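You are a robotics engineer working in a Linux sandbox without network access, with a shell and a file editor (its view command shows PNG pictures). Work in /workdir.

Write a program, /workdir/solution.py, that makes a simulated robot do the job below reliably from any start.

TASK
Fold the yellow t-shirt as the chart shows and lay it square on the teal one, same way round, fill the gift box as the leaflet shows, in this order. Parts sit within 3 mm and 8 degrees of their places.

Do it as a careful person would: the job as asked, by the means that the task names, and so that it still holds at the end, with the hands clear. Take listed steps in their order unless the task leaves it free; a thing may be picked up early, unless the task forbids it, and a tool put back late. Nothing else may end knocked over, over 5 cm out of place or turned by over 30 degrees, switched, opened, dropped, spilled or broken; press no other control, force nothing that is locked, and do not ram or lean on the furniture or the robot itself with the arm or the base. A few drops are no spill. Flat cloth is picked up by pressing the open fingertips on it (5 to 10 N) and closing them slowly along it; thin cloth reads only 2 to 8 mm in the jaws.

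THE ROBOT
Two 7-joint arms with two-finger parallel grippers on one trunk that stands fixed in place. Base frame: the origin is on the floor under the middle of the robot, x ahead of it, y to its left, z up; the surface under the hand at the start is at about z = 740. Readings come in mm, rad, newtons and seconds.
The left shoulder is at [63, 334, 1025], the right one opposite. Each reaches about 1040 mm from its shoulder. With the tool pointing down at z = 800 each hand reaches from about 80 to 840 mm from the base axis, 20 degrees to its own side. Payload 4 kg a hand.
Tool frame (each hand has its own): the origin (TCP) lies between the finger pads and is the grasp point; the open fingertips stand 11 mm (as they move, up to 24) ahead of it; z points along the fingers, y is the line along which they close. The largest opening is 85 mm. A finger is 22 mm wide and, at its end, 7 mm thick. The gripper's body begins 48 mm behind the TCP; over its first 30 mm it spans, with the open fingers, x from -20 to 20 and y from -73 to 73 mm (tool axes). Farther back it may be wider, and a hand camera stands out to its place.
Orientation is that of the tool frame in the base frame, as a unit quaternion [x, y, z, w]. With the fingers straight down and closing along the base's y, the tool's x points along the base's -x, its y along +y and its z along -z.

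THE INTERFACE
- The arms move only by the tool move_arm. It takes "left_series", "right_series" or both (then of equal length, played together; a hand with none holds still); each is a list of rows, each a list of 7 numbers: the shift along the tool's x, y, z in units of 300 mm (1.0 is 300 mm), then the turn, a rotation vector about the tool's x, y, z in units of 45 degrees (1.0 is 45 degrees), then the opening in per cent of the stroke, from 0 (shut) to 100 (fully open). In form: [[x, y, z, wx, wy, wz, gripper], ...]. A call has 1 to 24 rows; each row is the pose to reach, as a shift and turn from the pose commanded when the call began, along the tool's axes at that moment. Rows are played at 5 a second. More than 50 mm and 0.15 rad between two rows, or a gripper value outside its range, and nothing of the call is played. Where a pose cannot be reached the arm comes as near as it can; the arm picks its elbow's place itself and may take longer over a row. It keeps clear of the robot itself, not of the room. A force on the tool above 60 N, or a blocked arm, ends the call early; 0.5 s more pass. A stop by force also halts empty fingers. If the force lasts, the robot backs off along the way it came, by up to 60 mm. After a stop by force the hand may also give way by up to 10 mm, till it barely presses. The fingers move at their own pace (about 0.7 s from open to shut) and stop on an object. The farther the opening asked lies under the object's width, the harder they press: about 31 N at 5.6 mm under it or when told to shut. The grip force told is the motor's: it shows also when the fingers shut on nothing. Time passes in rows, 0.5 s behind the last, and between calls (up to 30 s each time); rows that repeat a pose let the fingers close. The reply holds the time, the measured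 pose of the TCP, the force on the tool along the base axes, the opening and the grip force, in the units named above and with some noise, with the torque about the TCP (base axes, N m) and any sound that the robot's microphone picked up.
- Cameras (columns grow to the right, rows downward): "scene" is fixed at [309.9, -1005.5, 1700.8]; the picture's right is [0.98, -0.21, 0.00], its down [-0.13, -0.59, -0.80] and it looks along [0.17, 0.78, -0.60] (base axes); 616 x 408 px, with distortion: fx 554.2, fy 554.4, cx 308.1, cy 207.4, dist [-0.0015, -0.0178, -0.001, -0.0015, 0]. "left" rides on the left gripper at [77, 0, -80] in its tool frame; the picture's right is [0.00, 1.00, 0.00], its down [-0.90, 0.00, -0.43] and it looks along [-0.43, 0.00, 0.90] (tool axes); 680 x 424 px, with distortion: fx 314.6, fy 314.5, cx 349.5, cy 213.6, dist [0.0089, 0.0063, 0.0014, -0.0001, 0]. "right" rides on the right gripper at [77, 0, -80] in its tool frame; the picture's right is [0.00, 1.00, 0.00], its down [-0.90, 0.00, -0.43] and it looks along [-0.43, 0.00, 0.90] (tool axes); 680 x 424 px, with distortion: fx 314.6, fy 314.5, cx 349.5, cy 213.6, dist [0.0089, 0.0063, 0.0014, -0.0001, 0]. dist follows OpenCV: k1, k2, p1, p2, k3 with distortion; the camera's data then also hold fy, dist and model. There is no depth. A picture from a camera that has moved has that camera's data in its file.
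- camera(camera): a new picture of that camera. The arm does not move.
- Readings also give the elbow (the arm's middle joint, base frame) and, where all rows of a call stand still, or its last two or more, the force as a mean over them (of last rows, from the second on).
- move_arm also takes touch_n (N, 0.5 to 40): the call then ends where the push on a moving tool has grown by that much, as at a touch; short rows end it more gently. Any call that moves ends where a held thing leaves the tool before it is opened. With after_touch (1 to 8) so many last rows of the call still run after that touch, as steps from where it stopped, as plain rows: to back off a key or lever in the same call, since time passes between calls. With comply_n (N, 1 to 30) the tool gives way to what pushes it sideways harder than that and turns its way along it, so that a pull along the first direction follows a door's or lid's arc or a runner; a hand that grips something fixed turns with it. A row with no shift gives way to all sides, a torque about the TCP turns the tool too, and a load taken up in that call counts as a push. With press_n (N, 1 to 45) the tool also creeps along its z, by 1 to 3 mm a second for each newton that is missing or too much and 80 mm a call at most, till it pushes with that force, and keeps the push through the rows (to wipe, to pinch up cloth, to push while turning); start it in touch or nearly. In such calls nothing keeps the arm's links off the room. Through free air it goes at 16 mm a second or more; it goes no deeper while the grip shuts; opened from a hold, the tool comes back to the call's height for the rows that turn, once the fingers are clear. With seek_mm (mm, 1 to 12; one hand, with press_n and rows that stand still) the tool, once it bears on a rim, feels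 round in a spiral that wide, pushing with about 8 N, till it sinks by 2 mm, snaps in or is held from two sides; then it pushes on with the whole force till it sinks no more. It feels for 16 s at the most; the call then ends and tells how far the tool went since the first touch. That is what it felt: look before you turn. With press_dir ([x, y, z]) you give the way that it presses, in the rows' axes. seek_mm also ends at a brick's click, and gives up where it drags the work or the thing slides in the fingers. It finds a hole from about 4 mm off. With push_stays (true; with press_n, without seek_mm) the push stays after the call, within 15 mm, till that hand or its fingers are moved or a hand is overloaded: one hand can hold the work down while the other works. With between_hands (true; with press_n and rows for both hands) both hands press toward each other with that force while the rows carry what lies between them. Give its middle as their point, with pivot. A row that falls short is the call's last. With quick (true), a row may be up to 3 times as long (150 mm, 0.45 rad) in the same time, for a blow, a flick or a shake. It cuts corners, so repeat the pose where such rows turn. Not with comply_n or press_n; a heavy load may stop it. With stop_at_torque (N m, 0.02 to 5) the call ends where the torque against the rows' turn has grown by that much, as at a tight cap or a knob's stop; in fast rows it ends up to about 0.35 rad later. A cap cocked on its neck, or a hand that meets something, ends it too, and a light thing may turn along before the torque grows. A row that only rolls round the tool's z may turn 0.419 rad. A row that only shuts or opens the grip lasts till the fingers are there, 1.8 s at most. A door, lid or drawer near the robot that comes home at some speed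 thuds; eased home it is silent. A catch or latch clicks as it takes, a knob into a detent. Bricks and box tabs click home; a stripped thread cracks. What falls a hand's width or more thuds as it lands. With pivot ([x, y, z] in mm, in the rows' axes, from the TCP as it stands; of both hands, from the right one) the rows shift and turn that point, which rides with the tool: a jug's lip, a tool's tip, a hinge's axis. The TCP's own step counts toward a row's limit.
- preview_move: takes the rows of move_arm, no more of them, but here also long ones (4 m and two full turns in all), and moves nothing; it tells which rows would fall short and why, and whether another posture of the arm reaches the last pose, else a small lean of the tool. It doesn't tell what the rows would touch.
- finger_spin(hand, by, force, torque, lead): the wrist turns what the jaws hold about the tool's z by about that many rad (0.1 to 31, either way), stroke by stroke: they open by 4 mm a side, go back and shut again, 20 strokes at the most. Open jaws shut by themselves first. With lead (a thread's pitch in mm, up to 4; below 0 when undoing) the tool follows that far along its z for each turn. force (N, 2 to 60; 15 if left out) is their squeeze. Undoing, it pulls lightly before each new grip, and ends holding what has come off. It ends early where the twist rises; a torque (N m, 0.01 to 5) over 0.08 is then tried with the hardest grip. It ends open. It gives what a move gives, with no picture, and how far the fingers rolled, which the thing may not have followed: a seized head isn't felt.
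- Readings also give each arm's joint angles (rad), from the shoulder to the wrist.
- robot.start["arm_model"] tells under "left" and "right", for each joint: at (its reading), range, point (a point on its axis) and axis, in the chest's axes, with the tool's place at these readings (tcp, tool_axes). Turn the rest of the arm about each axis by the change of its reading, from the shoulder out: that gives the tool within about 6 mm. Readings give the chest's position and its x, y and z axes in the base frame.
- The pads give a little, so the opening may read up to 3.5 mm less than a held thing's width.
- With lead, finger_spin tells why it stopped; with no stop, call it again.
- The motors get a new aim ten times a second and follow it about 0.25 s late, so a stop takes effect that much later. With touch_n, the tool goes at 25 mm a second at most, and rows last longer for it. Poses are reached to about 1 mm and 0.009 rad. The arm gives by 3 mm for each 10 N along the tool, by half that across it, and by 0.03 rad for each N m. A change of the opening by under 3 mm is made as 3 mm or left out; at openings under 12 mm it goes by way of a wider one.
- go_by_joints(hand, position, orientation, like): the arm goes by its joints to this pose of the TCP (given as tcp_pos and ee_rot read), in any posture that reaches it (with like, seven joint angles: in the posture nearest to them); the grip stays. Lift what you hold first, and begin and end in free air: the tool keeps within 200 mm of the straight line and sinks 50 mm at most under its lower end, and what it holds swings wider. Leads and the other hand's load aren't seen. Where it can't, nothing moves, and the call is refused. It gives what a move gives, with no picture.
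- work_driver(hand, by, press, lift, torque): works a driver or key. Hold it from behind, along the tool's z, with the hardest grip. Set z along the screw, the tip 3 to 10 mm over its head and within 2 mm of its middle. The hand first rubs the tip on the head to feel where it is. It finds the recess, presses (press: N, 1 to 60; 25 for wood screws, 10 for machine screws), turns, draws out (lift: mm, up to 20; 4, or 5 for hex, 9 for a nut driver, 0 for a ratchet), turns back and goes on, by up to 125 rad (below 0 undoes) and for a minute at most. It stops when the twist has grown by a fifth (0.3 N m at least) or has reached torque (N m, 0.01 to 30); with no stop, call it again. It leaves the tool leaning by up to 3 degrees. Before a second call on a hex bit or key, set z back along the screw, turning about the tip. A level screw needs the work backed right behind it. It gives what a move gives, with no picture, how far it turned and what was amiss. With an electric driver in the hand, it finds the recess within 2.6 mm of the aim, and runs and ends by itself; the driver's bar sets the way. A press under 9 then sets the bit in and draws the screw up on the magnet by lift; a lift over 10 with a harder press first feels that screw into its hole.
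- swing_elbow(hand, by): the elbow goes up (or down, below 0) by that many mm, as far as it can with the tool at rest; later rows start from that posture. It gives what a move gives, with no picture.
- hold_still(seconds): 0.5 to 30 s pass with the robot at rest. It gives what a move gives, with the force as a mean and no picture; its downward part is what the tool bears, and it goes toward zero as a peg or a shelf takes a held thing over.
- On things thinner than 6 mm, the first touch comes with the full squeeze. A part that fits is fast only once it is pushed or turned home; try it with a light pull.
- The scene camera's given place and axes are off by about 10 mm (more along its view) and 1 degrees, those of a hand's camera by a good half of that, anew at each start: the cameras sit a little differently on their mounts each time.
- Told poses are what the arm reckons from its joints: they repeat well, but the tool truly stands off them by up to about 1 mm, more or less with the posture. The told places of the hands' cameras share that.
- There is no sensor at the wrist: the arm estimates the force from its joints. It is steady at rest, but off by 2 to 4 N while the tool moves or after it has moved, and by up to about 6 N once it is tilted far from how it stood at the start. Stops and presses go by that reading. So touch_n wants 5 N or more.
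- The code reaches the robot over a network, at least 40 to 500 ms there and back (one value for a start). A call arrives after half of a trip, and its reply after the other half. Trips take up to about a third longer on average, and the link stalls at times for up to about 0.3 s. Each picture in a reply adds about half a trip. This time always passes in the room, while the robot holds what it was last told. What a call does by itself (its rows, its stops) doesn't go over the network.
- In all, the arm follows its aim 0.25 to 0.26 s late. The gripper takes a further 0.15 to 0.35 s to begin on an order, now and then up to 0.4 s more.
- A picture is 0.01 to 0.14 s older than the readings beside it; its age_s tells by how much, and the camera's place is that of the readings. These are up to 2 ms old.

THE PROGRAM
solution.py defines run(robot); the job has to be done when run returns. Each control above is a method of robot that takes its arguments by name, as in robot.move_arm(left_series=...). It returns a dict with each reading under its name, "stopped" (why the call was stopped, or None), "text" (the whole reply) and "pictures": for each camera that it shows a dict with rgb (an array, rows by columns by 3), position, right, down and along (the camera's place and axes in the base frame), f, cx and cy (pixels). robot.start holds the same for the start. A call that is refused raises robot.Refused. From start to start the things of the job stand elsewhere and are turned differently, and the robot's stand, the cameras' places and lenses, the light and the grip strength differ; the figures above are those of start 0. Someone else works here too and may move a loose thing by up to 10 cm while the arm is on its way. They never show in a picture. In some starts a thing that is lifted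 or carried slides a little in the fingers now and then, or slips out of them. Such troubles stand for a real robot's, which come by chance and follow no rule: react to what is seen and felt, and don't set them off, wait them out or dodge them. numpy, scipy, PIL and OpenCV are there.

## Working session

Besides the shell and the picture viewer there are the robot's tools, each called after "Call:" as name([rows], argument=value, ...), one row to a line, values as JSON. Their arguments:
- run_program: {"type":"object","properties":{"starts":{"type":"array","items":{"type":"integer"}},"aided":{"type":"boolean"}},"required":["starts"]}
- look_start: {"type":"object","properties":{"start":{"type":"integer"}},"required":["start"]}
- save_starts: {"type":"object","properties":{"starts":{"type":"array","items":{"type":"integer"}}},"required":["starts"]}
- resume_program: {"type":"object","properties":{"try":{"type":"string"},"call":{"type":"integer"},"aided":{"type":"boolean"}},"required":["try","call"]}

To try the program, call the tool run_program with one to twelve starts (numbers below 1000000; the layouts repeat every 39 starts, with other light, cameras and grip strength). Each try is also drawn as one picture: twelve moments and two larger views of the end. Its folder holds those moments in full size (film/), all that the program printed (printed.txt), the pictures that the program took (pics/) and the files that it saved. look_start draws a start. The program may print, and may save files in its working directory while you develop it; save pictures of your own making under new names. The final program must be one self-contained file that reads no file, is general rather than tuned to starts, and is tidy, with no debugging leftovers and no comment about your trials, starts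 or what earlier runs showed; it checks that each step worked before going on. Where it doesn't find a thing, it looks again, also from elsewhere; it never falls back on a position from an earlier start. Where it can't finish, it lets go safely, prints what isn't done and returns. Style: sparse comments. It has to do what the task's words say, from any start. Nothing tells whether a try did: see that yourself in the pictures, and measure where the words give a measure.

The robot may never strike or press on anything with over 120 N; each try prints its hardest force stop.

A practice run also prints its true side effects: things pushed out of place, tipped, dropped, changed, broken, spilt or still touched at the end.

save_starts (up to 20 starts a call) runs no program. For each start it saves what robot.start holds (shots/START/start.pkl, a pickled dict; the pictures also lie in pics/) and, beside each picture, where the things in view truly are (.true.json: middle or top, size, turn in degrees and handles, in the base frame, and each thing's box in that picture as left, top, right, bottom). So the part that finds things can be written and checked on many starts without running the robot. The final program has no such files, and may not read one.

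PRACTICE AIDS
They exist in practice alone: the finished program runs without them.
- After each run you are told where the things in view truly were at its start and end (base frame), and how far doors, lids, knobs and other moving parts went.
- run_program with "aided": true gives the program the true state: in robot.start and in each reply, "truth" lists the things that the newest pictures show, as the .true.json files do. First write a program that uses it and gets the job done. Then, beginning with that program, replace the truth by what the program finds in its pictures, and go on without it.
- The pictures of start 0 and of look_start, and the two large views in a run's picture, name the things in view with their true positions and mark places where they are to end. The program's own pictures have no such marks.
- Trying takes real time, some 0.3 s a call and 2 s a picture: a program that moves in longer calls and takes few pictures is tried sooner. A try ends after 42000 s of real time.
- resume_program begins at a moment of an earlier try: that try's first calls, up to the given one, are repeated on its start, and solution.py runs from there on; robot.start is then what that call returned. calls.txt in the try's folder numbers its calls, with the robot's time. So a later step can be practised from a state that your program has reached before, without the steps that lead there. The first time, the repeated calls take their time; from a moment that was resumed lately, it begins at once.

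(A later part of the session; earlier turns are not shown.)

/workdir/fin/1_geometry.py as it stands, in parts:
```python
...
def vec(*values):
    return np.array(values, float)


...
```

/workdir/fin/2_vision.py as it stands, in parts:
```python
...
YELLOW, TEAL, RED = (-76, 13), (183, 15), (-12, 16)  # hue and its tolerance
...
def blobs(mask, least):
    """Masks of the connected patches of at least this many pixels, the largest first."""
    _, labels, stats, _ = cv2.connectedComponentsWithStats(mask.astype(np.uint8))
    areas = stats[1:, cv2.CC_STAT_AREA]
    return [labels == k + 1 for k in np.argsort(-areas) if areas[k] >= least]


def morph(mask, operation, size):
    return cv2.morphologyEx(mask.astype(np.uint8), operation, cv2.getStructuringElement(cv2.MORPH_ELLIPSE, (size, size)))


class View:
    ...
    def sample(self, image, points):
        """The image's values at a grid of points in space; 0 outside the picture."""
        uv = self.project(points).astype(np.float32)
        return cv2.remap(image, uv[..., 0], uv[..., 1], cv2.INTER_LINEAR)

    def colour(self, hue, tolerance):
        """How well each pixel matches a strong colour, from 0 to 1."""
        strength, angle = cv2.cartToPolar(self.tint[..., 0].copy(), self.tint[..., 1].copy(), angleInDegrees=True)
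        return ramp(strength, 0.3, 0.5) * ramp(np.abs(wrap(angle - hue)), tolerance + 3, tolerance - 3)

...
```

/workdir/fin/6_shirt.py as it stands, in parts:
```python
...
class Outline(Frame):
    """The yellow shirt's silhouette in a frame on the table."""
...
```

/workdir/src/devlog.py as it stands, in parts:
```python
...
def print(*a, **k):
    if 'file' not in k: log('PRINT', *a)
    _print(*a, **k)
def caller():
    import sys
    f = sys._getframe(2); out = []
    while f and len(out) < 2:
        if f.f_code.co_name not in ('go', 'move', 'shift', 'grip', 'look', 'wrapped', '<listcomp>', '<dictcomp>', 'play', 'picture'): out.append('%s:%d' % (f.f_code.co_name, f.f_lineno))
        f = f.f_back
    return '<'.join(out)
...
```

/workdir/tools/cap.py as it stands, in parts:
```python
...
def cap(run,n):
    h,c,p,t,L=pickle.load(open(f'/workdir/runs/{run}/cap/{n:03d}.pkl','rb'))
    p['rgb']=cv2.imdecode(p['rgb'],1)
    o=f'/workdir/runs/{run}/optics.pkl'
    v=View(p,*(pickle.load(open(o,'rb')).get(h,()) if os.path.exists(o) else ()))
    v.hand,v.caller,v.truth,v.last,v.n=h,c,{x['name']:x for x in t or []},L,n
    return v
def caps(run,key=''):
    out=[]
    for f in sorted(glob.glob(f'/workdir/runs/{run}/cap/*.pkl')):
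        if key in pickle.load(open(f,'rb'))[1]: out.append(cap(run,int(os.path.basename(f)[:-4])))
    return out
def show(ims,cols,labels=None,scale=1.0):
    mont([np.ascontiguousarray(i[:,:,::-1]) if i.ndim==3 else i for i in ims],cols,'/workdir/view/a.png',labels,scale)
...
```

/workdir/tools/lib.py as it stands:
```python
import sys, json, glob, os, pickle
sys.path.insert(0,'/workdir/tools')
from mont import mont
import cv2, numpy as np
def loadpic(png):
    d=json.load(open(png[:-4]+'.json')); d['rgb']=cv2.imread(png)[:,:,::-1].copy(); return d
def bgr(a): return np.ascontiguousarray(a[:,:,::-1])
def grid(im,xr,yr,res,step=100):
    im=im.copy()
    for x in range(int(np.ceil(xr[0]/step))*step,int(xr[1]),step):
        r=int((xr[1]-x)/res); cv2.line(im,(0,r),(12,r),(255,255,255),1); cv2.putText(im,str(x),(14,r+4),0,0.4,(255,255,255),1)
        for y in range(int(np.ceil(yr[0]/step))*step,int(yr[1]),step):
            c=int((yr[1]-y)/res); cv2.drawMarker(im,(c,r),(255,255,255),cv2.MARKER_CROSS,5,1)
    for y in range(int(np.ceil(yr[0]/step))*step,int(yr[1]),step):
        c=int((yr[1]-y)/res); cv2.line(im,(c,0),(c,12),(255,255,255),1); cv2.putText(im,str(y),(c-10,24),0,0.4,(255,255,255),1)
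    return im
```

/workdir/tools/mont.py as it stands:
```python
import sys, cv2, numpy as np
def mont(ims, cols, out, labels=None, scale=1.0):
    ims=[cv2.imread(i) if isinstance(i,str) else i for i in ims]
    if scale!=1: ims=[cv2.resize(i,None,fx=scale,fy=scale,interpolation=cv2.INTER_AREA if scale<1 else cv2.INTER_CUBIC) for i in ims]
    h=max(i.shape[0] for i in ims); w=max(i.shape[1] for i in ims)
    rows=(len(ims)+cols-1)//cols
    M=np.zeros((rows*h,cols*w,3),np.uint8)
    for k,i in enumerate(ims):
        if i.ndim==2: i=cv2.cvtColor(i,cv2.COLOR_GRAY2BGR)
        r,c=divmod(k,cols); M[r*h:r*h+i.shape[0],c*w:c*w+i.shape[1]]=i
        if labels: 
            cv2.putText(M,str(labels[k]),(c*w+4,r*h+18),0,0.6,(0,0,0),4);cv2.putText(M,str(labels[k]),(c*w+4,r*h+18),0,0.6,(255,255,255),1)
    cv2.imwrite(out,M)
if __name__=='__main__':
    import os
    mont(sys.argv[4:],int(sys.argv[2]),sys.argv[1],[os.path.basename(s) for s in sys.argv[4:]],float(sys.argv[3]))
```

View /workdir/view/a.png

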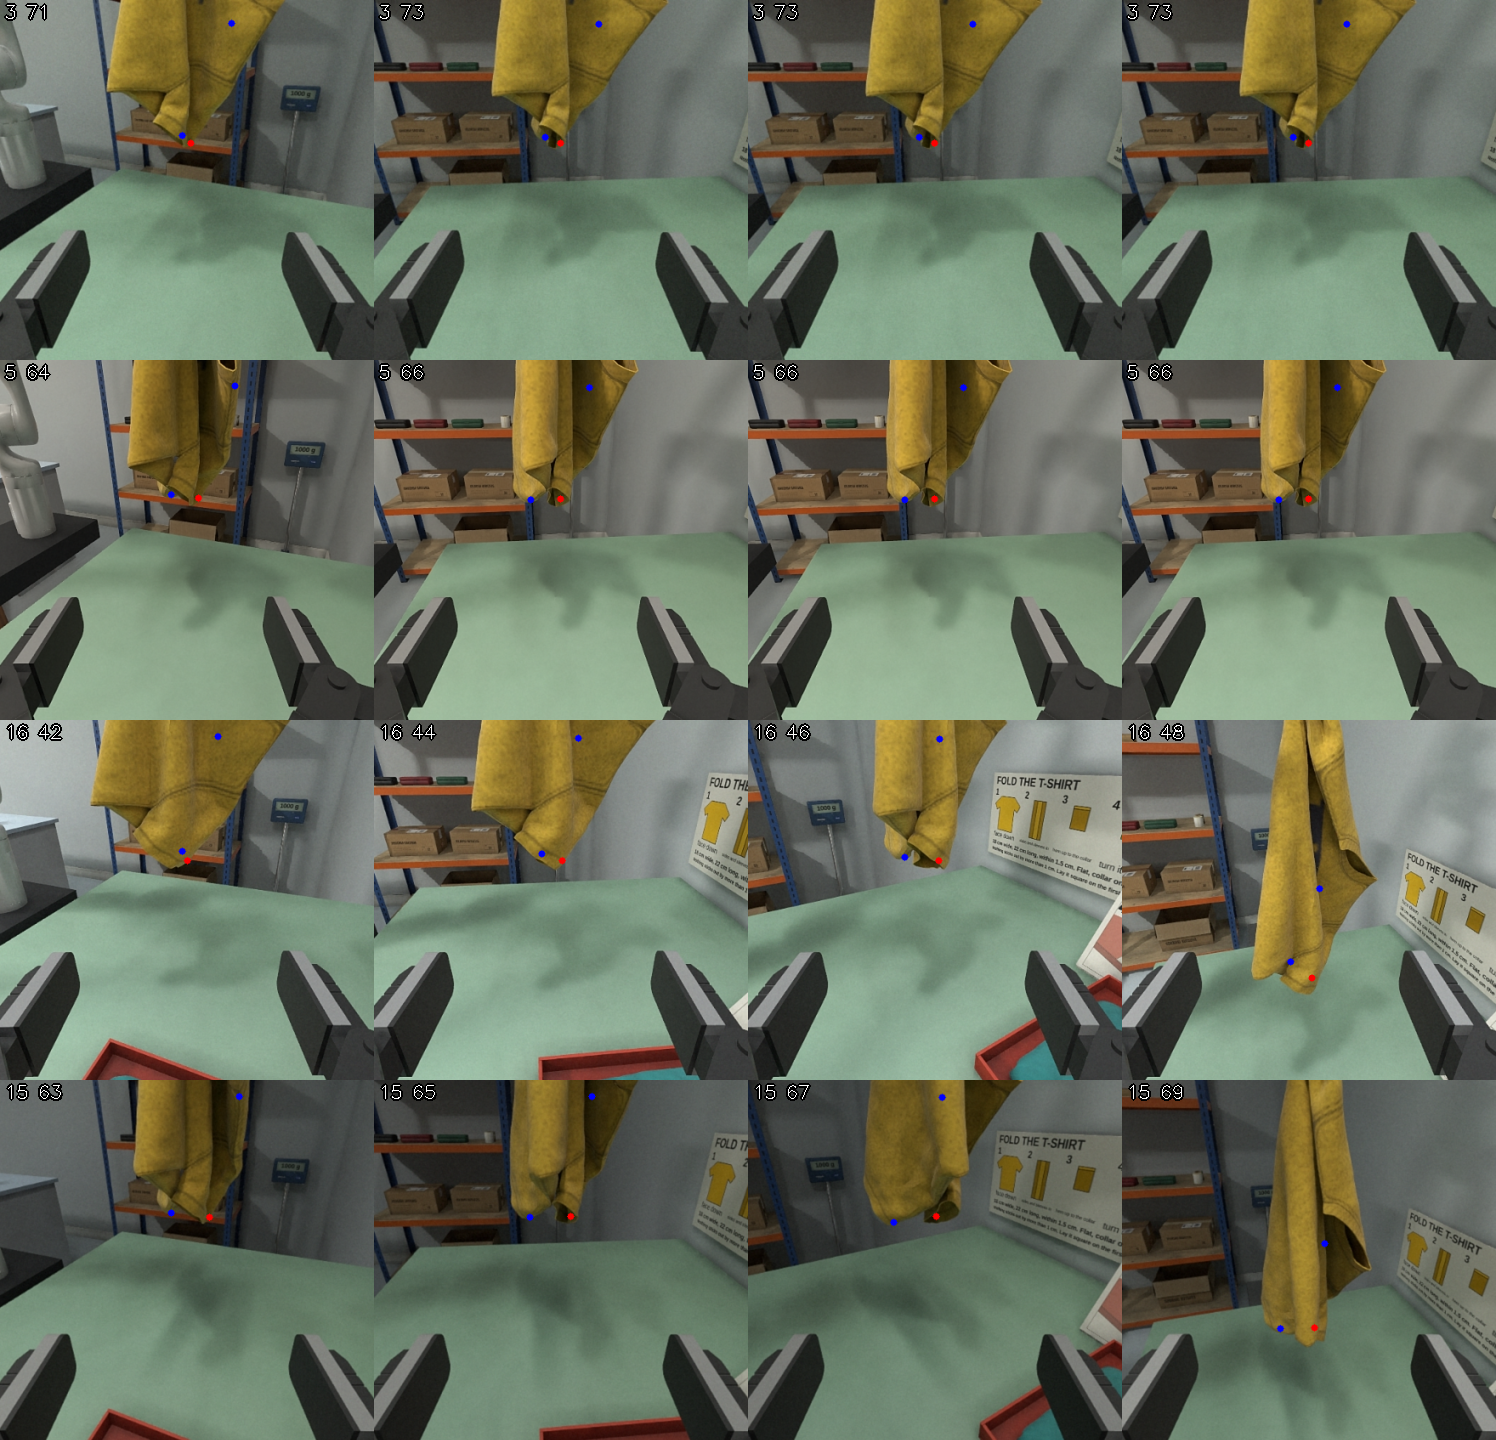

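```bash
cd /workdir; sed -i '1s/import sys,time/import os,sys,time/' tools/cap.py; cat > tools/t11.py <<'EOF'
exec(open('/workdir/tools/cap.py').read().split("import os\nif __name__")[0])
ims=[];L=[]
for s in (3,5,16,15):
    vs=[v for v in caps('023_start%d'%s) if v.hand=='right' and v.caller.startswith('run')][:3]
    C=np.array(vs[-1].truth['yellow t-shirt']['own_corners']); axis=vec(575,C[3][1],0)
    sil=[blobs(morph(v.colour(*YELLOW)>0.5,cv2.MORPH_CLOSE,5),0)[0].astype(np.float32) for v in vs]
    zs=np.arange(900,1010,4.); g=np.stack(np.mgrid[-100:100:2,-100:100:2],-1)
    hull=np.array([np.min([v.sample(m,np.dstack([g+axis[:2],np.full(g.shape[:2],z)])) for v,m in zip(vs,sil)],0)>0.5 for z in zs])
    low=np.argmax(hull.sum((1,2))>3); print(s,'low',zs[low],C[1],C[2])
    for dz in (2,4,6,8):
        im=np.dstack([hull[low+dz]*200]*3).astype(np.uint8); im=cv2.resize(im,None,fx=3,fy=3,interpolation=0)
        for c,col in ((C[1],(0,0,255)),(C[2],(255,0,0))): cv2.circle(im,(int((c[1]-axis[1]+100)*1.5),int((c[0]-axis[0]+100)*1.5)),4,col,-1)
        ims.append(im[::-1,::-1]); L.append('%d z%d'%(s,zs[low+dz]))
    ims.append(cv2.resize((vs[-1].rgb*(0.4+0.6*sil[-1][...,None])).astype(np.uint8)[:200,230:430],(300,300))); L.append('')
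show(ims,5,L,0.9)
EOF
rm -f view/a.png; python3 tools/t11.py
```

```text
3 low 924.0 [552. 256. 940.] [574. 222. 941.]
5 low 916.0 [538. 201. 936.] [584. 187. 941.]
16 low 928.0 [555. 301. 938.] [581. 242. 946.]
15 low 924.0 [535. 349. 938.] [595. 331. 942.]
```

View /workdir/view/a.png

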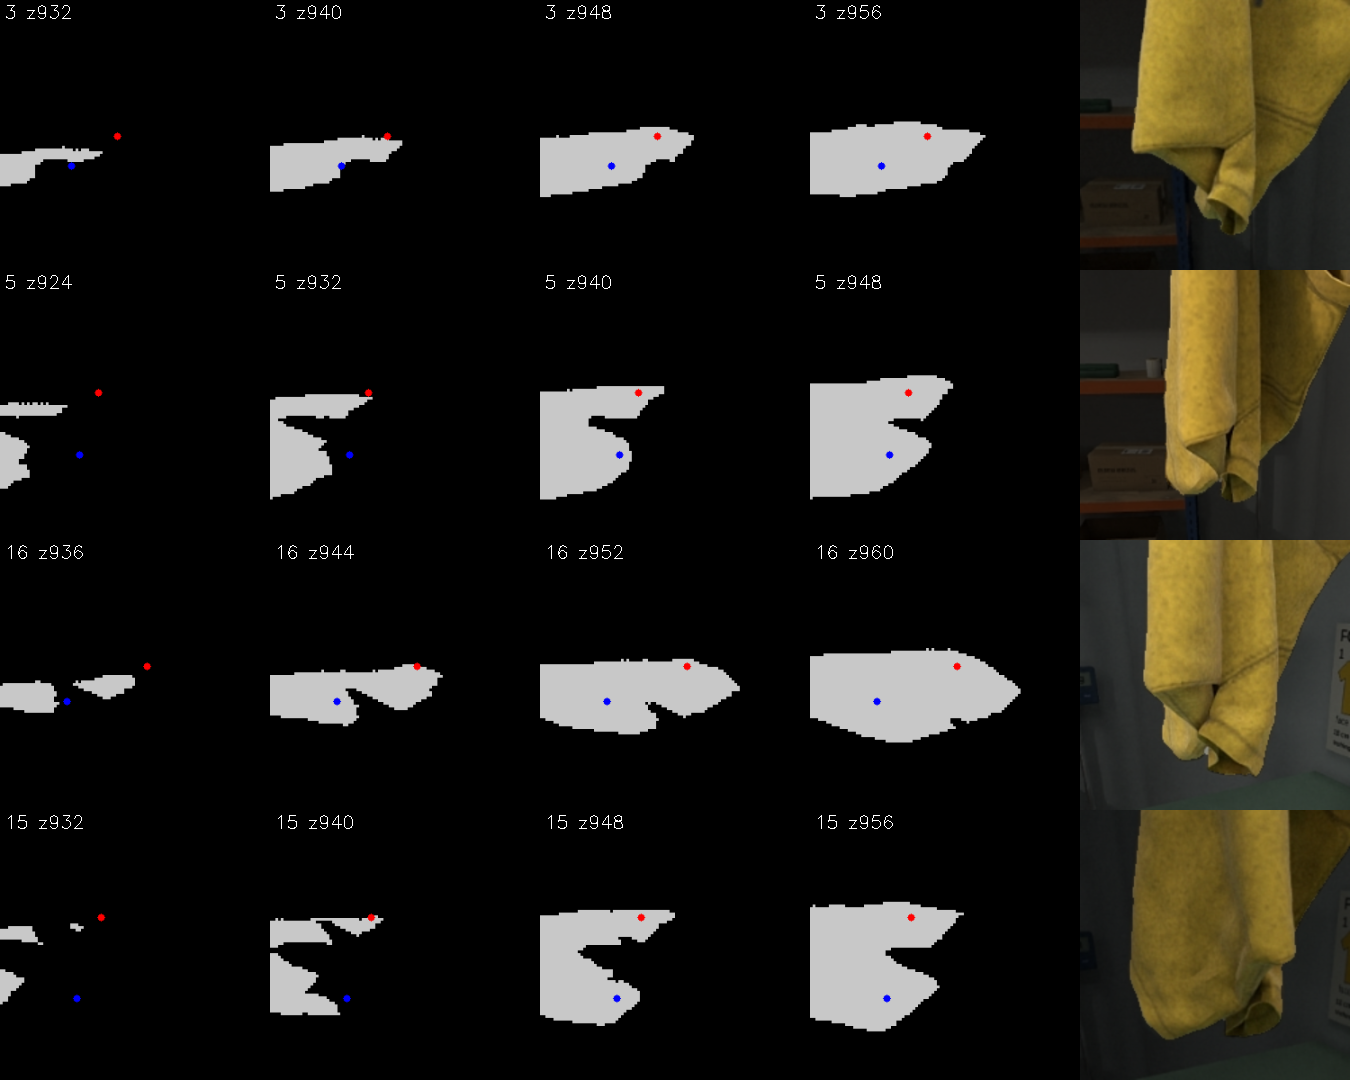

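```bash
cd /workdir; rm -f view/a.png; python3 - <<'EOF'
exec(open('/workdir/tools/cap.py').read().split("import os\nif __name__")[0])
ims=[];L=[]
for s in (16,15):
    vs=[v for v in caps('023_start%d'%s) if v.caller.startswith('run')][-3:]
    for v in vs: ims.append(cv2.resize(v.rgb[:,128:552],(500,500))); L.append('%d %d'%(s,v.n))
    for v in caps('023_start%d'%s,'overlook')[-2:]:
        o=Outline(v,v.truth['yellow t-shirt']['centre'],0)
        ims.append(cv2.resize(v.sample(v.rgb,o.grid)[::-1,::-1][90:710,90:710],(500,500))); L.append('%d %d'%(s,v.n))
show([ims[i] for i in (2,3,4,7,8,9)],3,[L[i] for i in (2,3,4,7,8,9)],1)
EOF
```

```text
(no output)
```

View /workdir/view/a.png

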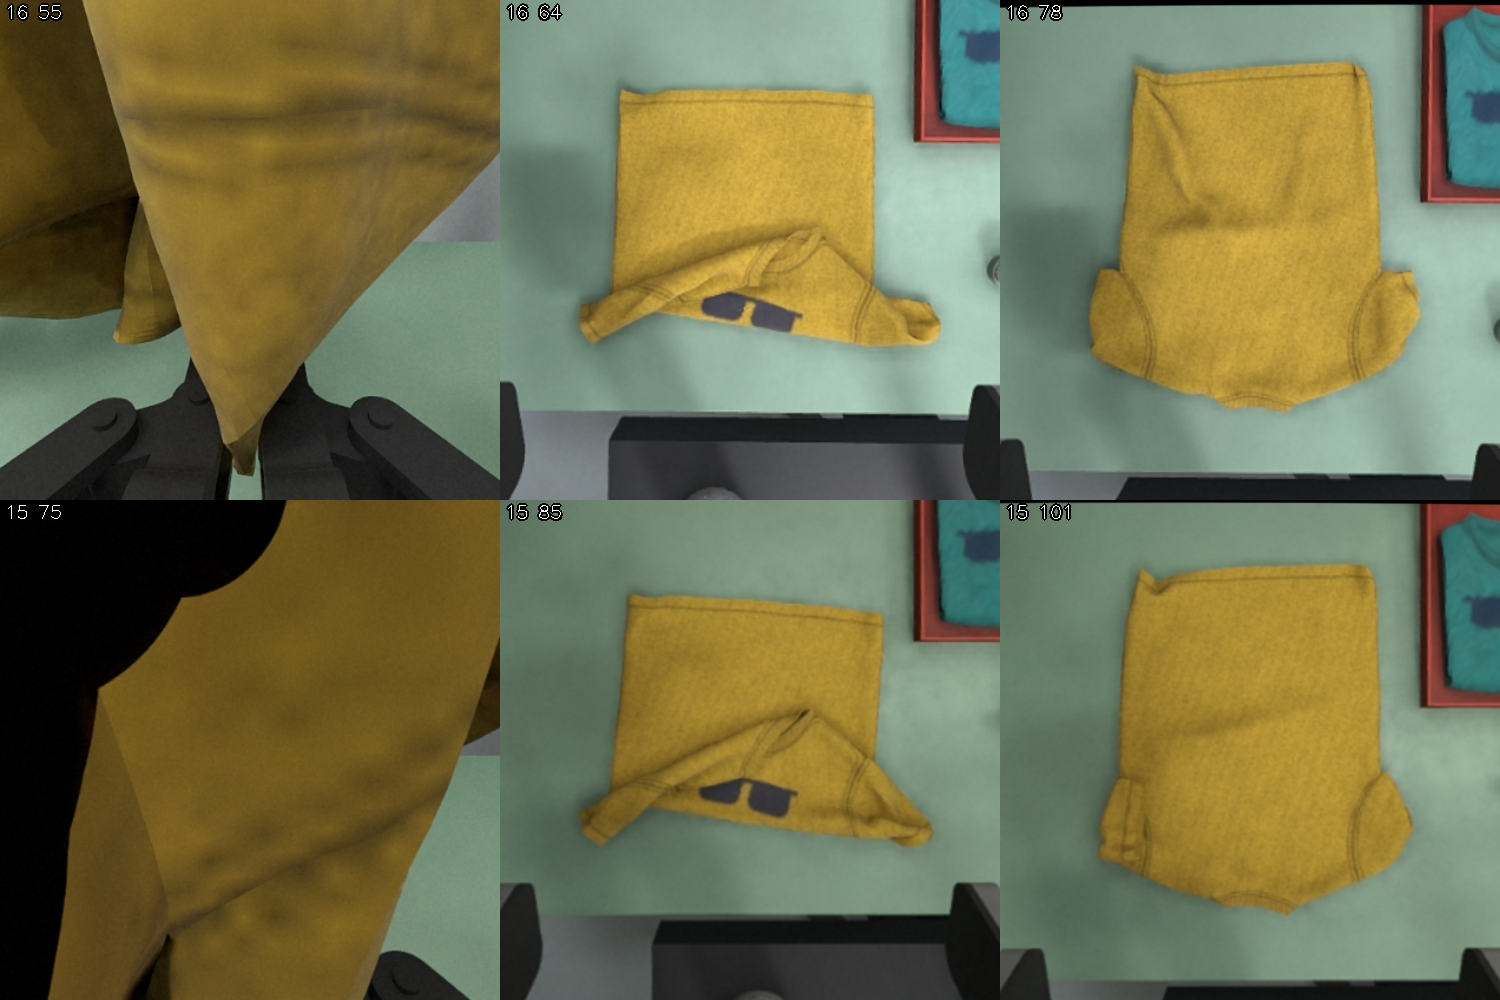

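```bash
cd /workdir; ls data/017; grep -v "^preview" runs/017_start25/log.txt | cut -c1-230 | head -70; rm -f view/a.png; python3 tools/mont.py view/a.png 3 0.75 $(ls data/017/p*held* | head -6) $(ls data/017/p*sv_right* | head -3)
```

```text
057_left.json
057_left.png
059_right.json
059_right.png
060_left.json
060_left.png
071_left.json
071_left.png
072_right.json
072_right.png
076_left.json
076_left.png
077_right.json
077_right.png
084_right.json
084_right.png
085_left.json
085_left.png
096_left.json
096_left.png
097_right.json
097_right.png
101_left.json
101_left.png
102_right.json
102_right.png
109_right.json
109_right.png
110_left.json
110_left.png
121_left.json
121_left.png
122_right.json
122_right.png
123_scene.json
123_scene.png
125_left.json
125_left.png
126_right.json
126_right.png
132_right.json
132_right.png
133_left.json
133_left.png
141_left.json
141_left.png
142_right.json
142_right.png
145_scene.json
145_scene.png
146_left.json
146_left.png
147_right.json
147_right.png
150_scene.json
150_scene.png
152_left.json
152_left.png
153_right.json
153_right.png
154_scene.json
154_scene.png
159_left.json
159_left.png
160_right.json
160_right.png
fix [-1.32664165e-02  4.75141239e-05 -3.09301954e-03 -4.48864015e-01
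  6.18914775e+00  6.24494699e+00]
truth {'centre': [537.0, 234.0, 744.0], 'top_z': 774.0, 'lies_open': 0.94} sim None
hem [219. 155.] sleeve [-105.  219.]
try 98 gap 96 (0.41518962106410984, 0.0, 362.70339430303767, 0) (97.33262616060516, 75.0, 107.70339430303767, 44)
down real 17 sim 106.0  [737.3 383.6 767. ] [-1.2  1.9 -0.2] 34.6 0.0 [[758, 399, 743], [762, 97, 745], [460, 59, 741], [405, 446, 745], [339, 225, 742]] 0.94
down real 17 sim 106.0  [435.7 424.3 767.4] [1.1 0.1 3.2] 33.8 0.1 [[758, 399, 743], [762, 97, 745], [460, 59, 741], [405, 446, 745], [339, 225, 742]] 0.94
up6 real 92 sim 113.8  [737.9 368.7 772.7] [ 0.3  0.2 -2.1] 2.3 38.0 [[760, 370, 750], [762, 98, 745], [460, 59, 741], [413, 447, 750], [339, 225, 742]] 0.92
up6 real 92 sim 113.8  [431.4 422.5 771.5] [ 0.1 -1.2  0.3] 4.2 10.3 [[760, 370, 750], [762, 98, 745], [460, 59, 741], [413, 447, 750], [339, 225, 742]] 0.92
squeezed real 106 sim 115.1  [431.5 422.9 772.1] [ 0.  -1.2  0.3] 3.0 37.3 [[760, 370, 750], [762, 98, 745], [460, 59, 741], [413, 446, 751], [339, 225, 742]] 0.92
ends [('left', np.float64(63.99999999999995)), ('right', np.float64(48.30747205038912))]
truth {'centre': [539.0, 206.0, 746.0], 'top_z': 775.0, 'lies_open': 0.73} sim None
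sides [[84, -151], [86, -197], [93, -158], [100, -155], [102, -150]] ends [220.  69.] [-217.  -52.]
hem [ 219. -149.] sleeve [-105. -193.]
try 8 gap 36 (3.1501883415798377, 0.0, 362.70339430303767, 4) (4.791406698392001, 0.0, 362.70339430303767, 0)
down real 233 sim 140.7  [755.3 106.4 767.4] [-1.7 -0.1 -1.6] 33.4 0.1 [[762, 296, 754], [762, 98, 745], [461, 59, 741], [436, 185, 773], [339, 225, 742]] 0.73
down real 233 sim 140.7  [450.3  48.3 767.5] [-1.5  0.2  4.6] 33.4 0.4 [[762, 296, 754], [762, 98, 745], [461, 59, 741], [436, 185, 773], [339, 225, 742]] 0.73
up6 real 333 sim 148.6  [754.  121.4 773.5] [-0.5 -0.3 -0.6] 2.3 37.8 [[762, 296, 754], [763, 120, 758], [459, 61, 741], [436, 185, 773], [339, 224, 742]] 0.71
up6 real 333 sim 148.6  [449.1  62.9 772.3] [ 0.4 -0.2  0.6] 4.6 10.4 [[762, 296, 754], [763, 120, 758], [459, 61, 741], [436, 185, 773], [339, 224, 742]] 0.71
squeezed real 350 sim 149.8  [449.1  63.  772.7] [ 0.2 -0.2  0.7] 3.4 38.4 [[762, 296, 754], [763, 120, 758], [459, 61, 741], [436, 185, 773], [339, 224, 742]] 0.71
ends [('left', np.float64(-72.12549213361251)), ('right', np.float64(-28.15433682798763))]
truth {'centre': [539.0, 236.0, 748.0], 'top_z': 786.0, 'lies_open': 0.52} sim None
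sides [[84, -73], [86, -77], [93, -83], [100, -91], [102, -102]] ends [221. -78.] [-217.  -52.]
try 67 gap 36 (9.303667135047386, 0.0, 92.70339430303765, 0) (57.45273961024394, 45.0, 47.703394303037655, 28)
down real 489 sim 176.3  [744.8 325.9 767.1] [-1.7  1.3 -0.6] 33.8 0.2 [[760, 294, 751], [766, 190, 753], [458, 240, 762], [438, 209, 758], [338, 225, 742]] 0.52
down real 489 sim 176.3  [753.4 155.7 769. ] [0.1 1.9 1.7] 33.8 0.1 [[760, 294, 751], [766, 190, 753], [458, 240, 762], [438, 209, 758], [338, 225, 742]] 0.52
up6 real 526 sim 179.3  [729.8 325.5 772.5] [-1.   1.6 -2.5] 3.4 5.3 [[739, 300, 772], [766, 192, 759], [464, 239, 762], [442, 209, 758], [342, 225, 742]] 0.51
up6 real 526 sim 179.3  [745.2 162.7 773.5] [-1.2  1.4 -1.3] 4.2 12.3 [[739, 300, 772], [766, 192, 759], [464, 239, 762], [442, 209, 758], [342, 225, 742]] 0.51
squeezed real 602 sim 185.2  [730.1 325.5 772.6] [-1.   1.5 -2.4] 3.4 4.5 [[739, 300, 772], [765, 192, 760], [464, 239, 762], [442, 209, 758], [342, 225, 742]] 0.51
truth {'centre': [455.0, 229.0, 754.0], 'top_z': 778.0, 'lies_open': 0.28} sim None
packet -214.0 8.0 [[101, -104], [99, -100], [97, -96]]
try 50 gap 47 (9.494754917982084, 0.0, 92.70339430303765, 0) (40.23381008461851, 30.0, -57.296605696962345, 0)
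down real 777 sim 212.0  [538.6 310.  772.5] [-1.2  0.   1.6] 42.6 0.6 [[346, 286, 747], [349, 156, 756], [460, 237, 757], [440, 208, 758], [342, 225, 742]] 0.28
down real 777 sim 212.0  [545.1 154.4 772.1] [-0.3 -0.9  1.7] 42.9 0.1 [[346, 286, 747], [349, 156, 756], [460, 237, 757], [440, 208, 758], [342, 225, 742]] 0.28
up6 real 893 sim 219.8  [521.1 309.8 778.2] [ 2.5 -2.2 -1.2] 6.1 31.6 [[347, 290, 746], [350, 156, 754], [457, 238, 757], [437, 210, 758], [340, 229, 742]] 0.27
up6 real 893 sim 219.8  [532.6 146.2 777.4] [-0.4  2.   0.6] 6.5 29.6 [[347, 290, 746], [350, 156, 754], [457, 238, 757], [437, 210, 758], [340, 229, 742]] 0.27
hang real 962 sim 224.1  [ 412.8  314.2 1096.4] [-0.3 -1.8 -1.5] 6.1 30.6 [[400, 308, 891], [382, 152, 901], [396, 233, 986], [404, 205, 957], [423, 223, 867]] 0.09
hang real 962 sim 224.1  [ 413.9  147.6 1095.8] [1.2 2.9 0. ] 6.5 30.0 [[400, 308, 891], [382, 152, 901], [396, 233, 986], [404, 205, 957], [423, 223, 867]] 0.09
laid real 1111 sim 233.4  [626.5 -91.1 835.1] [-0.6 -1.9  0.1] 6.1 30.1 [[765, -111, 771], [752, -254, 774], [684, -177, 775], [721, -209, 779], [808, -191, 766]] 0.27
laid real 1111 sim 233.4  [ 626.  -258.9  834.4] [1.5 1.6 0.2] 6.5 29.9 [[765, -111, 771], [752, -254, 774], [684, -177, 775], [721, -209, 779], [808, -191, 766]] 0.27
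truth {'name': 'yellow t-shirt', 'centre': [682.0, -175.0, 780.0], 'corners': [[810.0, -100.0, 772.0], [601.0, -80.0, 795.0], [589.0, -257.0, 800.0], [799.0, -261.0, 772.0]], 'top_z': 814.0, 'own_corners': [[766.0, -111.0, 770.0],ls: cannot access 'data/017/p*held*': No such file or directory
ls: cannot access 'data/017/p*sv_right*': No such file or directory
Traceback (most recent call last):
  File "/workdir/tools/mont.py", line 16, in <module>
    mont(sys.argv[4:],int(sys.argv[2]),sys.argv[1],[os.path.basename(s) for s in sys.argv[4:]],float(sys.argv[3]))
    ~~~~^^^^^^^^^^^^^^^^^^^^^^^^^^^^^^^^^^^^^^^^^^^^^^^^^^^^^^^^^^^^^^^^^^^^^^^^^^^^^^^^^^^^^^^^^^^^^^^^^^^^^^^^^^
  File "/workdir/tools/mont.py", line 5, in mont
    h=max(i.shape[0] for i in ims); w=max(i.shape[1] for i in ims)
ValueError: max() iterable argument is empty
```

View /workdir/view/a.png

```text
The path /workdir/view/a.png does not exist. Please provide a valid path.
```

```bash
cd /workdir; rm -f view/a.png; cd data/017; python3 ../../tools/mont.py ../../view/a.png 3 0.75 071_left.png 072_right.png 085_left.png 096_left.png 097_right.png 110_left.png 084_right.png 109_right.png 133_left.png 153_right.png 159_left.png 160_right.png
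```

```text
(no output)
```

View /workdir/view/a.png

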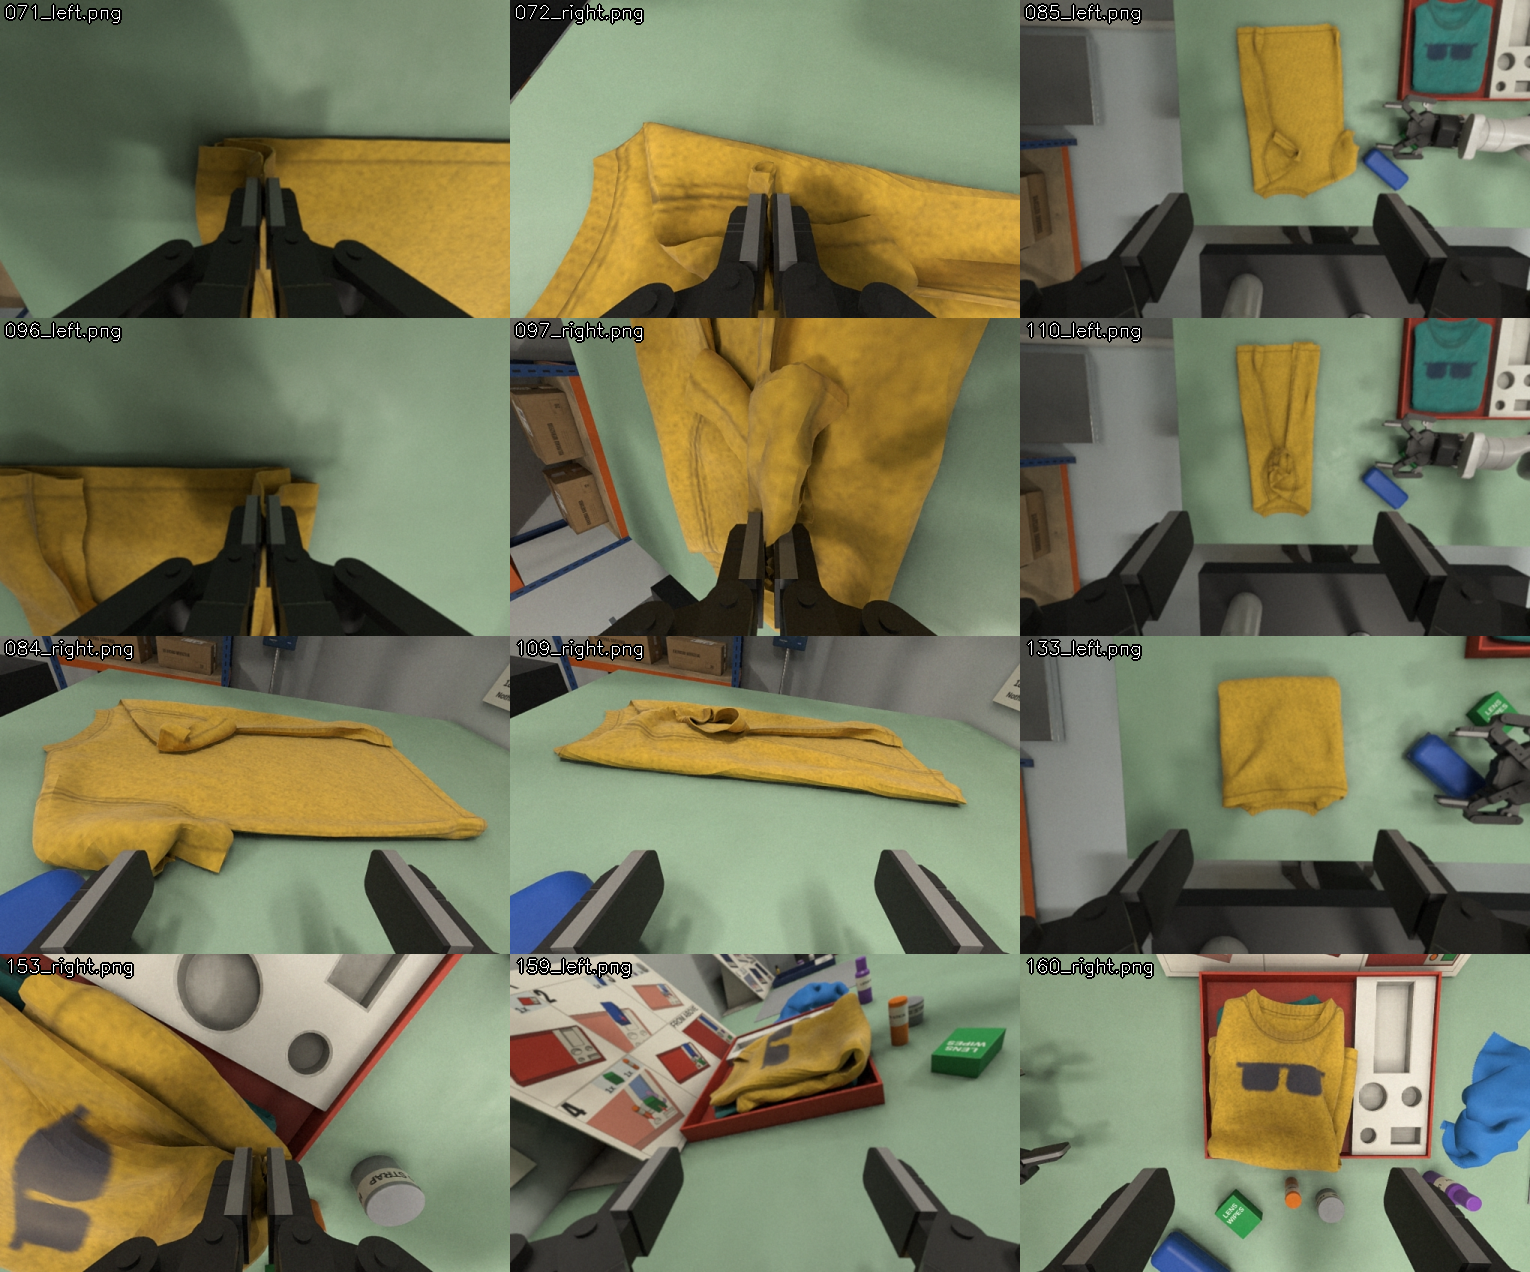

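```bash
cd /workdir; rm -f view/a.png; python3 - <<'EOF'
exec(open('/workdir/tools/cap.py').read().split("import os\nif __name__")[0])
v=cap('023_start15',67); w=cap('023_start16',46)
show([cv2.resize(x.rgb[20:200,400:680],None,fx=4,fy=4,interpolation=cv2.INTER_CUBIC) for x in (v,w)],1)
EOF
```

```text
(no output)
```

View /workdir/view/a.png

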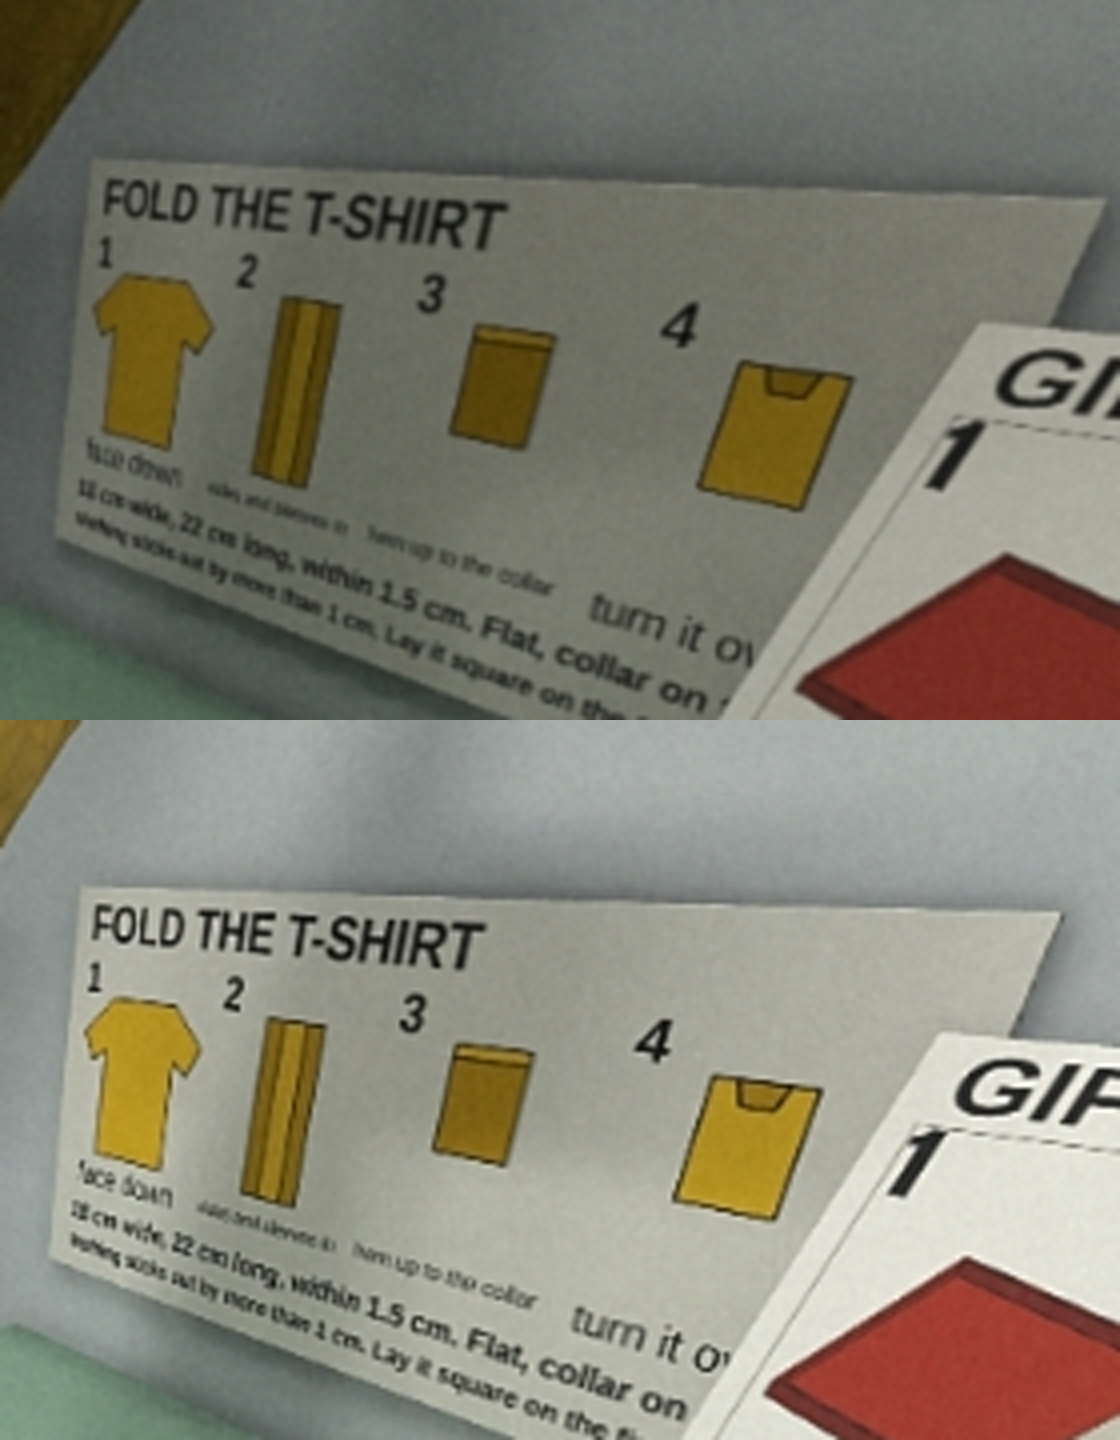

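```bash
cd /workdir; python3 - <<'EOF'
import pickle,numpy as np
s=pickle.load(open('shots/0/start.pkl','rb'))
for h in ('left','right'):
    m=s['arm_model'][h]
    print(h,[(j['at'],j['range']) for j in m['joints']] if 'joints' in m else m)
EOF
cat src/kin.py | head -80; grep -n "BOX_SIZE\|RIM\|TEAL_TOP\|FOAM" fin/3_things.py | head; sed -n 1,40p fin/3_things.py
```

```text
left {'at': [0.66829, 0.54507, 1.06744, 1.4104, -0.47473, 1.46067, -2.75465], 'range': [[-3.05433, 3.05433], [-2.19911, 2.19911], [-3.05433, 3.05433], [0.03491, 2.53073], [-3.05433, 3.05433], [-2.04204, 2.04204], [-3.05433, 3.05433]], 'point': [[60.0, 330.0, -128.4], [63.3, 334.2, 0.0], [152.9, 271.6, 179.9], [240.3, 198.7, 356.9], [434.0, 271.5, 331.0], [531.6, 311.0, 319.3], [531.6, 310.8, 151.9]], 'axis': [[0.0, 0.0, -1.0], [0.6197, 0.7849, 0.0], [0.4069, -0.3213, 0.8551], [-0.2889, 0.8428, 0.4542], [0.9204, 0.375, -0.1103], [-0.3773, 0.9261, -0.0002], [-0.0003, -0.0004, -1.0]], 'slides': [False, False, False, False, False, False, False], 'tcp': [531.6, 310.7, 9.8], 'tool_axes': [[-1.0, -0.0001, 0.0003], [-0.0001, 1.0, -0.0004], [-0.0003, -0.0004, -1.0]]}
right {'at': [0.04084, 0.36931, -0.64525, 1.46555, 0.2227, 1.37968, 2.44748], 'range': [[-3.05433, 3.05433], [-2.19911, 2.19911], [-3.05433, 3.05433], [0.03491, 2.53073], [-3.05433, 3.05433], [-2.04204, 2.04204], [-3.05433, 3.05433]], 'point': [[60.0, -330.0, -128.4], [60.2, -335.4, 0.0], [136.4, -338.6, 196.2], [208.5, -330.6, 393.8], [361.8, -194.5, 355.8], [441.6, -127.7, 335.7], [441.5, -127.4, 168.3]], 'axis': [[0.0, 0.0, 1.0], [-0.0408, 0.9992, 0.0], [-0.3607, -0.0147, -0.9326], [-0.5929, 0.7754, 0.2171], [-0.7538, -0.6293, 0.189], [-0.6408, 0.7677, 0.0002], [-0.0006, -0.0008, 1.0]], 'slides': [False, False, False, False, False, False, False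], 'tcp': [441.6, -127.3, 26.2], 'tool_axes': [[-1.0, -0.0015, -0.0006], [-0.0015, 1.0, 0.0008], [0.0006, 0.0008, -1.0]]}


class Chain:
    """Kinematics of one arm, from the model that the robot tells."""

    def __init__(self, start, hand):
        m = start["arm_model"][hand]
        axes = np.array(start["chest axes"], float).T
        origin = np.array(start["chest position"], float)
        self.zero = np.array(m["at"], float)
        self.lo, self.hi = np.array(m["range"], float).T
        self.point = np.array(m["point"], float) @ axes.T + origin
        self.axis = np.array(m["axis"], float) @ axes.T
        self.axis /= np.linalg.norm(self.axis, axis=1, keepdims=True)
        self.tip = axes @ np.array(m["tcp"], float) + origin
        self.tool = axes @ np.array(m["tool_axes"], float).T

    def forward(self, q):
        R, t = np.eye(3), np.zeros(3)
        points, axes = np.empty((7, 3)), np.empty((7, 3))
        for i in range(7):
            points[i], axes[i] = R @ self.point[i] + t, R @ self.axis[i]
            S = cv2.Rodrigues(self.axis[i] * (q[i] - self.zero[i]))[0]
            t = t + R @ (self.point[i] - S @ self.point[i])
            R = R @ S
        return R @ self.tip + t, R @ self.tool, points, axes

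    def solve(self, pos, rot, q, margin=0.05, rounds=40):
        """Joint angles near q for this pose, and what is left of the error (mm, with 300 mm a radian)."""
        q, goal = np.array(q, float), rot.as_matrix()
        lo, hi = self.lo + margin, self.hi - margin
        lo[3] = 0.25
        for _ in range(rounds):
            p, R, points, axes = self.forward(q)
            e = np.r_[pos - p, 300 * cv2.Rodrigues(goal @ R.T)[0].ravel()]
            left = np.linalg.norm(e)
            if left < 0.5:
                break
            J = np.r_[np.cross(axes, p - points).T, 300 * axes.T]
            e *= min(1, 80 / left)
            for _ in range(3):
                dq = J.T @ np.linalg.solve(J @ J.T + 100 * np.eye(6), e)
                stuck = ((q <= lo) & (dq < 0)) | ((q >= hi) & (dq > 0))
                if not stuck.any():
                    break
                J[:, stuck] = 0
            q = np.clip(q + dq, lo, hi)
        return q, left
27:BOX_SIZE, FLOOR, FOAM, RIM, TEAL_TOP = (262, 332), TABLE + 4, TABLE + 23.2, TABLE + 28, TABLE + 25
116:        shape = part._replace(solids=[np.maximum(solid, (-np.inf, -np.inf, FOAM - middle)) for solid in part.solids])
119:    return matching(FLOOR) > max(matching(FOAM), 0.35)
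126:        corner = view.on_plane(np.argwhere(red)[:, ::-1], RIM)[:, :2].astype(np.float32)
128:        teal = view.on_plane(np.argwhere(teals[0]).mean(0)[::-1], TEAL_TOP)[0]
129:        if np.abs(np.sort(size) - BOX_SIZE).max() < 20:
149:    rims = [rim(part.pocket, part.size, FOAM - 2, part.round, 1) for part in empty] + [rim((0, -106.6), (251.5, 108.4), FOAM, False, -1)]


# The box and its parts

def block(x, y, z, radius=0.0):
    corners = np.array(list(itertools.product((-1, 1), repeat=3)), float)
    if not radius:
        return corners * vec(x, y, z) / 2
    ball = np.array([unit(v) for v in itertools.product((0, 1), repeat=3) if any(v)]) * radius
    return (corners[:, None] * (vec(x, y, z) / 2 - radius + ball)).reshape(-1, 3)


def drum(diameter, low, high):
    return np.array([heading(a) * diameter / 2 + z * UP for z in (low, high) for a in range(0, 360, 15)])


# In a part's own frame the jaws close along y. pocket and yaw are in the box's frame; hold is the fingertips' height.
Part = namedtuple("Part", "name colour size solids label round pocket yaw hold squeeze")
PARTS = (
    Part("glasses case", (122, 14), (125, 50, 38), [block(124, 49, 38, 13)], [], False, (57.7, -106.6), 0, 22, 6),
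    Part("strap tin", None, (40, 40, 34), [drum(40, 5, 17)], [], True, (-39.9, -80.8), 0, 21.5, 6),
    Part("mist bottle", (59, 22), (28, 28, 86), [drum(27.5, -43, -13), drum(27.5, 11, 17), drum(19, 17, 43)],
         [drum(27.5, -13, 11)], True, (-39.9, -137.5), 0, 40, 5),
    Part("wipes box", (214, 15), (24, 42, 60), [block(24, 42, 60)], [], False, (-97.6, -131.5), 0, 36, 2.2),
    Part("sun stick", (-46, 19), (22, 22, 62), [drum(22, -31, -2), drum(22, 23, 31)], [drum(22, -2, 23)], True, (-97.6, -75.9), 90, 38, 5),
)
BOX_SIZE, FLOOR, FOAM, RIM, TEAL_TOP = (262, 332), TABLE + 4, TABLE + 23.2, TABLE + 28, TABLE + 25


def standing(pose):
    return pose.rot.apply(UP)[2] > 0.9


def part_mask(view, part):
    return view.colour(*part.colour) if part.colour else view.neutral()


def silhouette(view, part, pose):
    """The part's colour as it would cover the picture: a window of the picture and the cover in it."""
    solids = [(pose.p + pose.rot.apply(solid), shade) for group, shade in ((part.solids, 255), (part.label, 0)) for solid in group]
```

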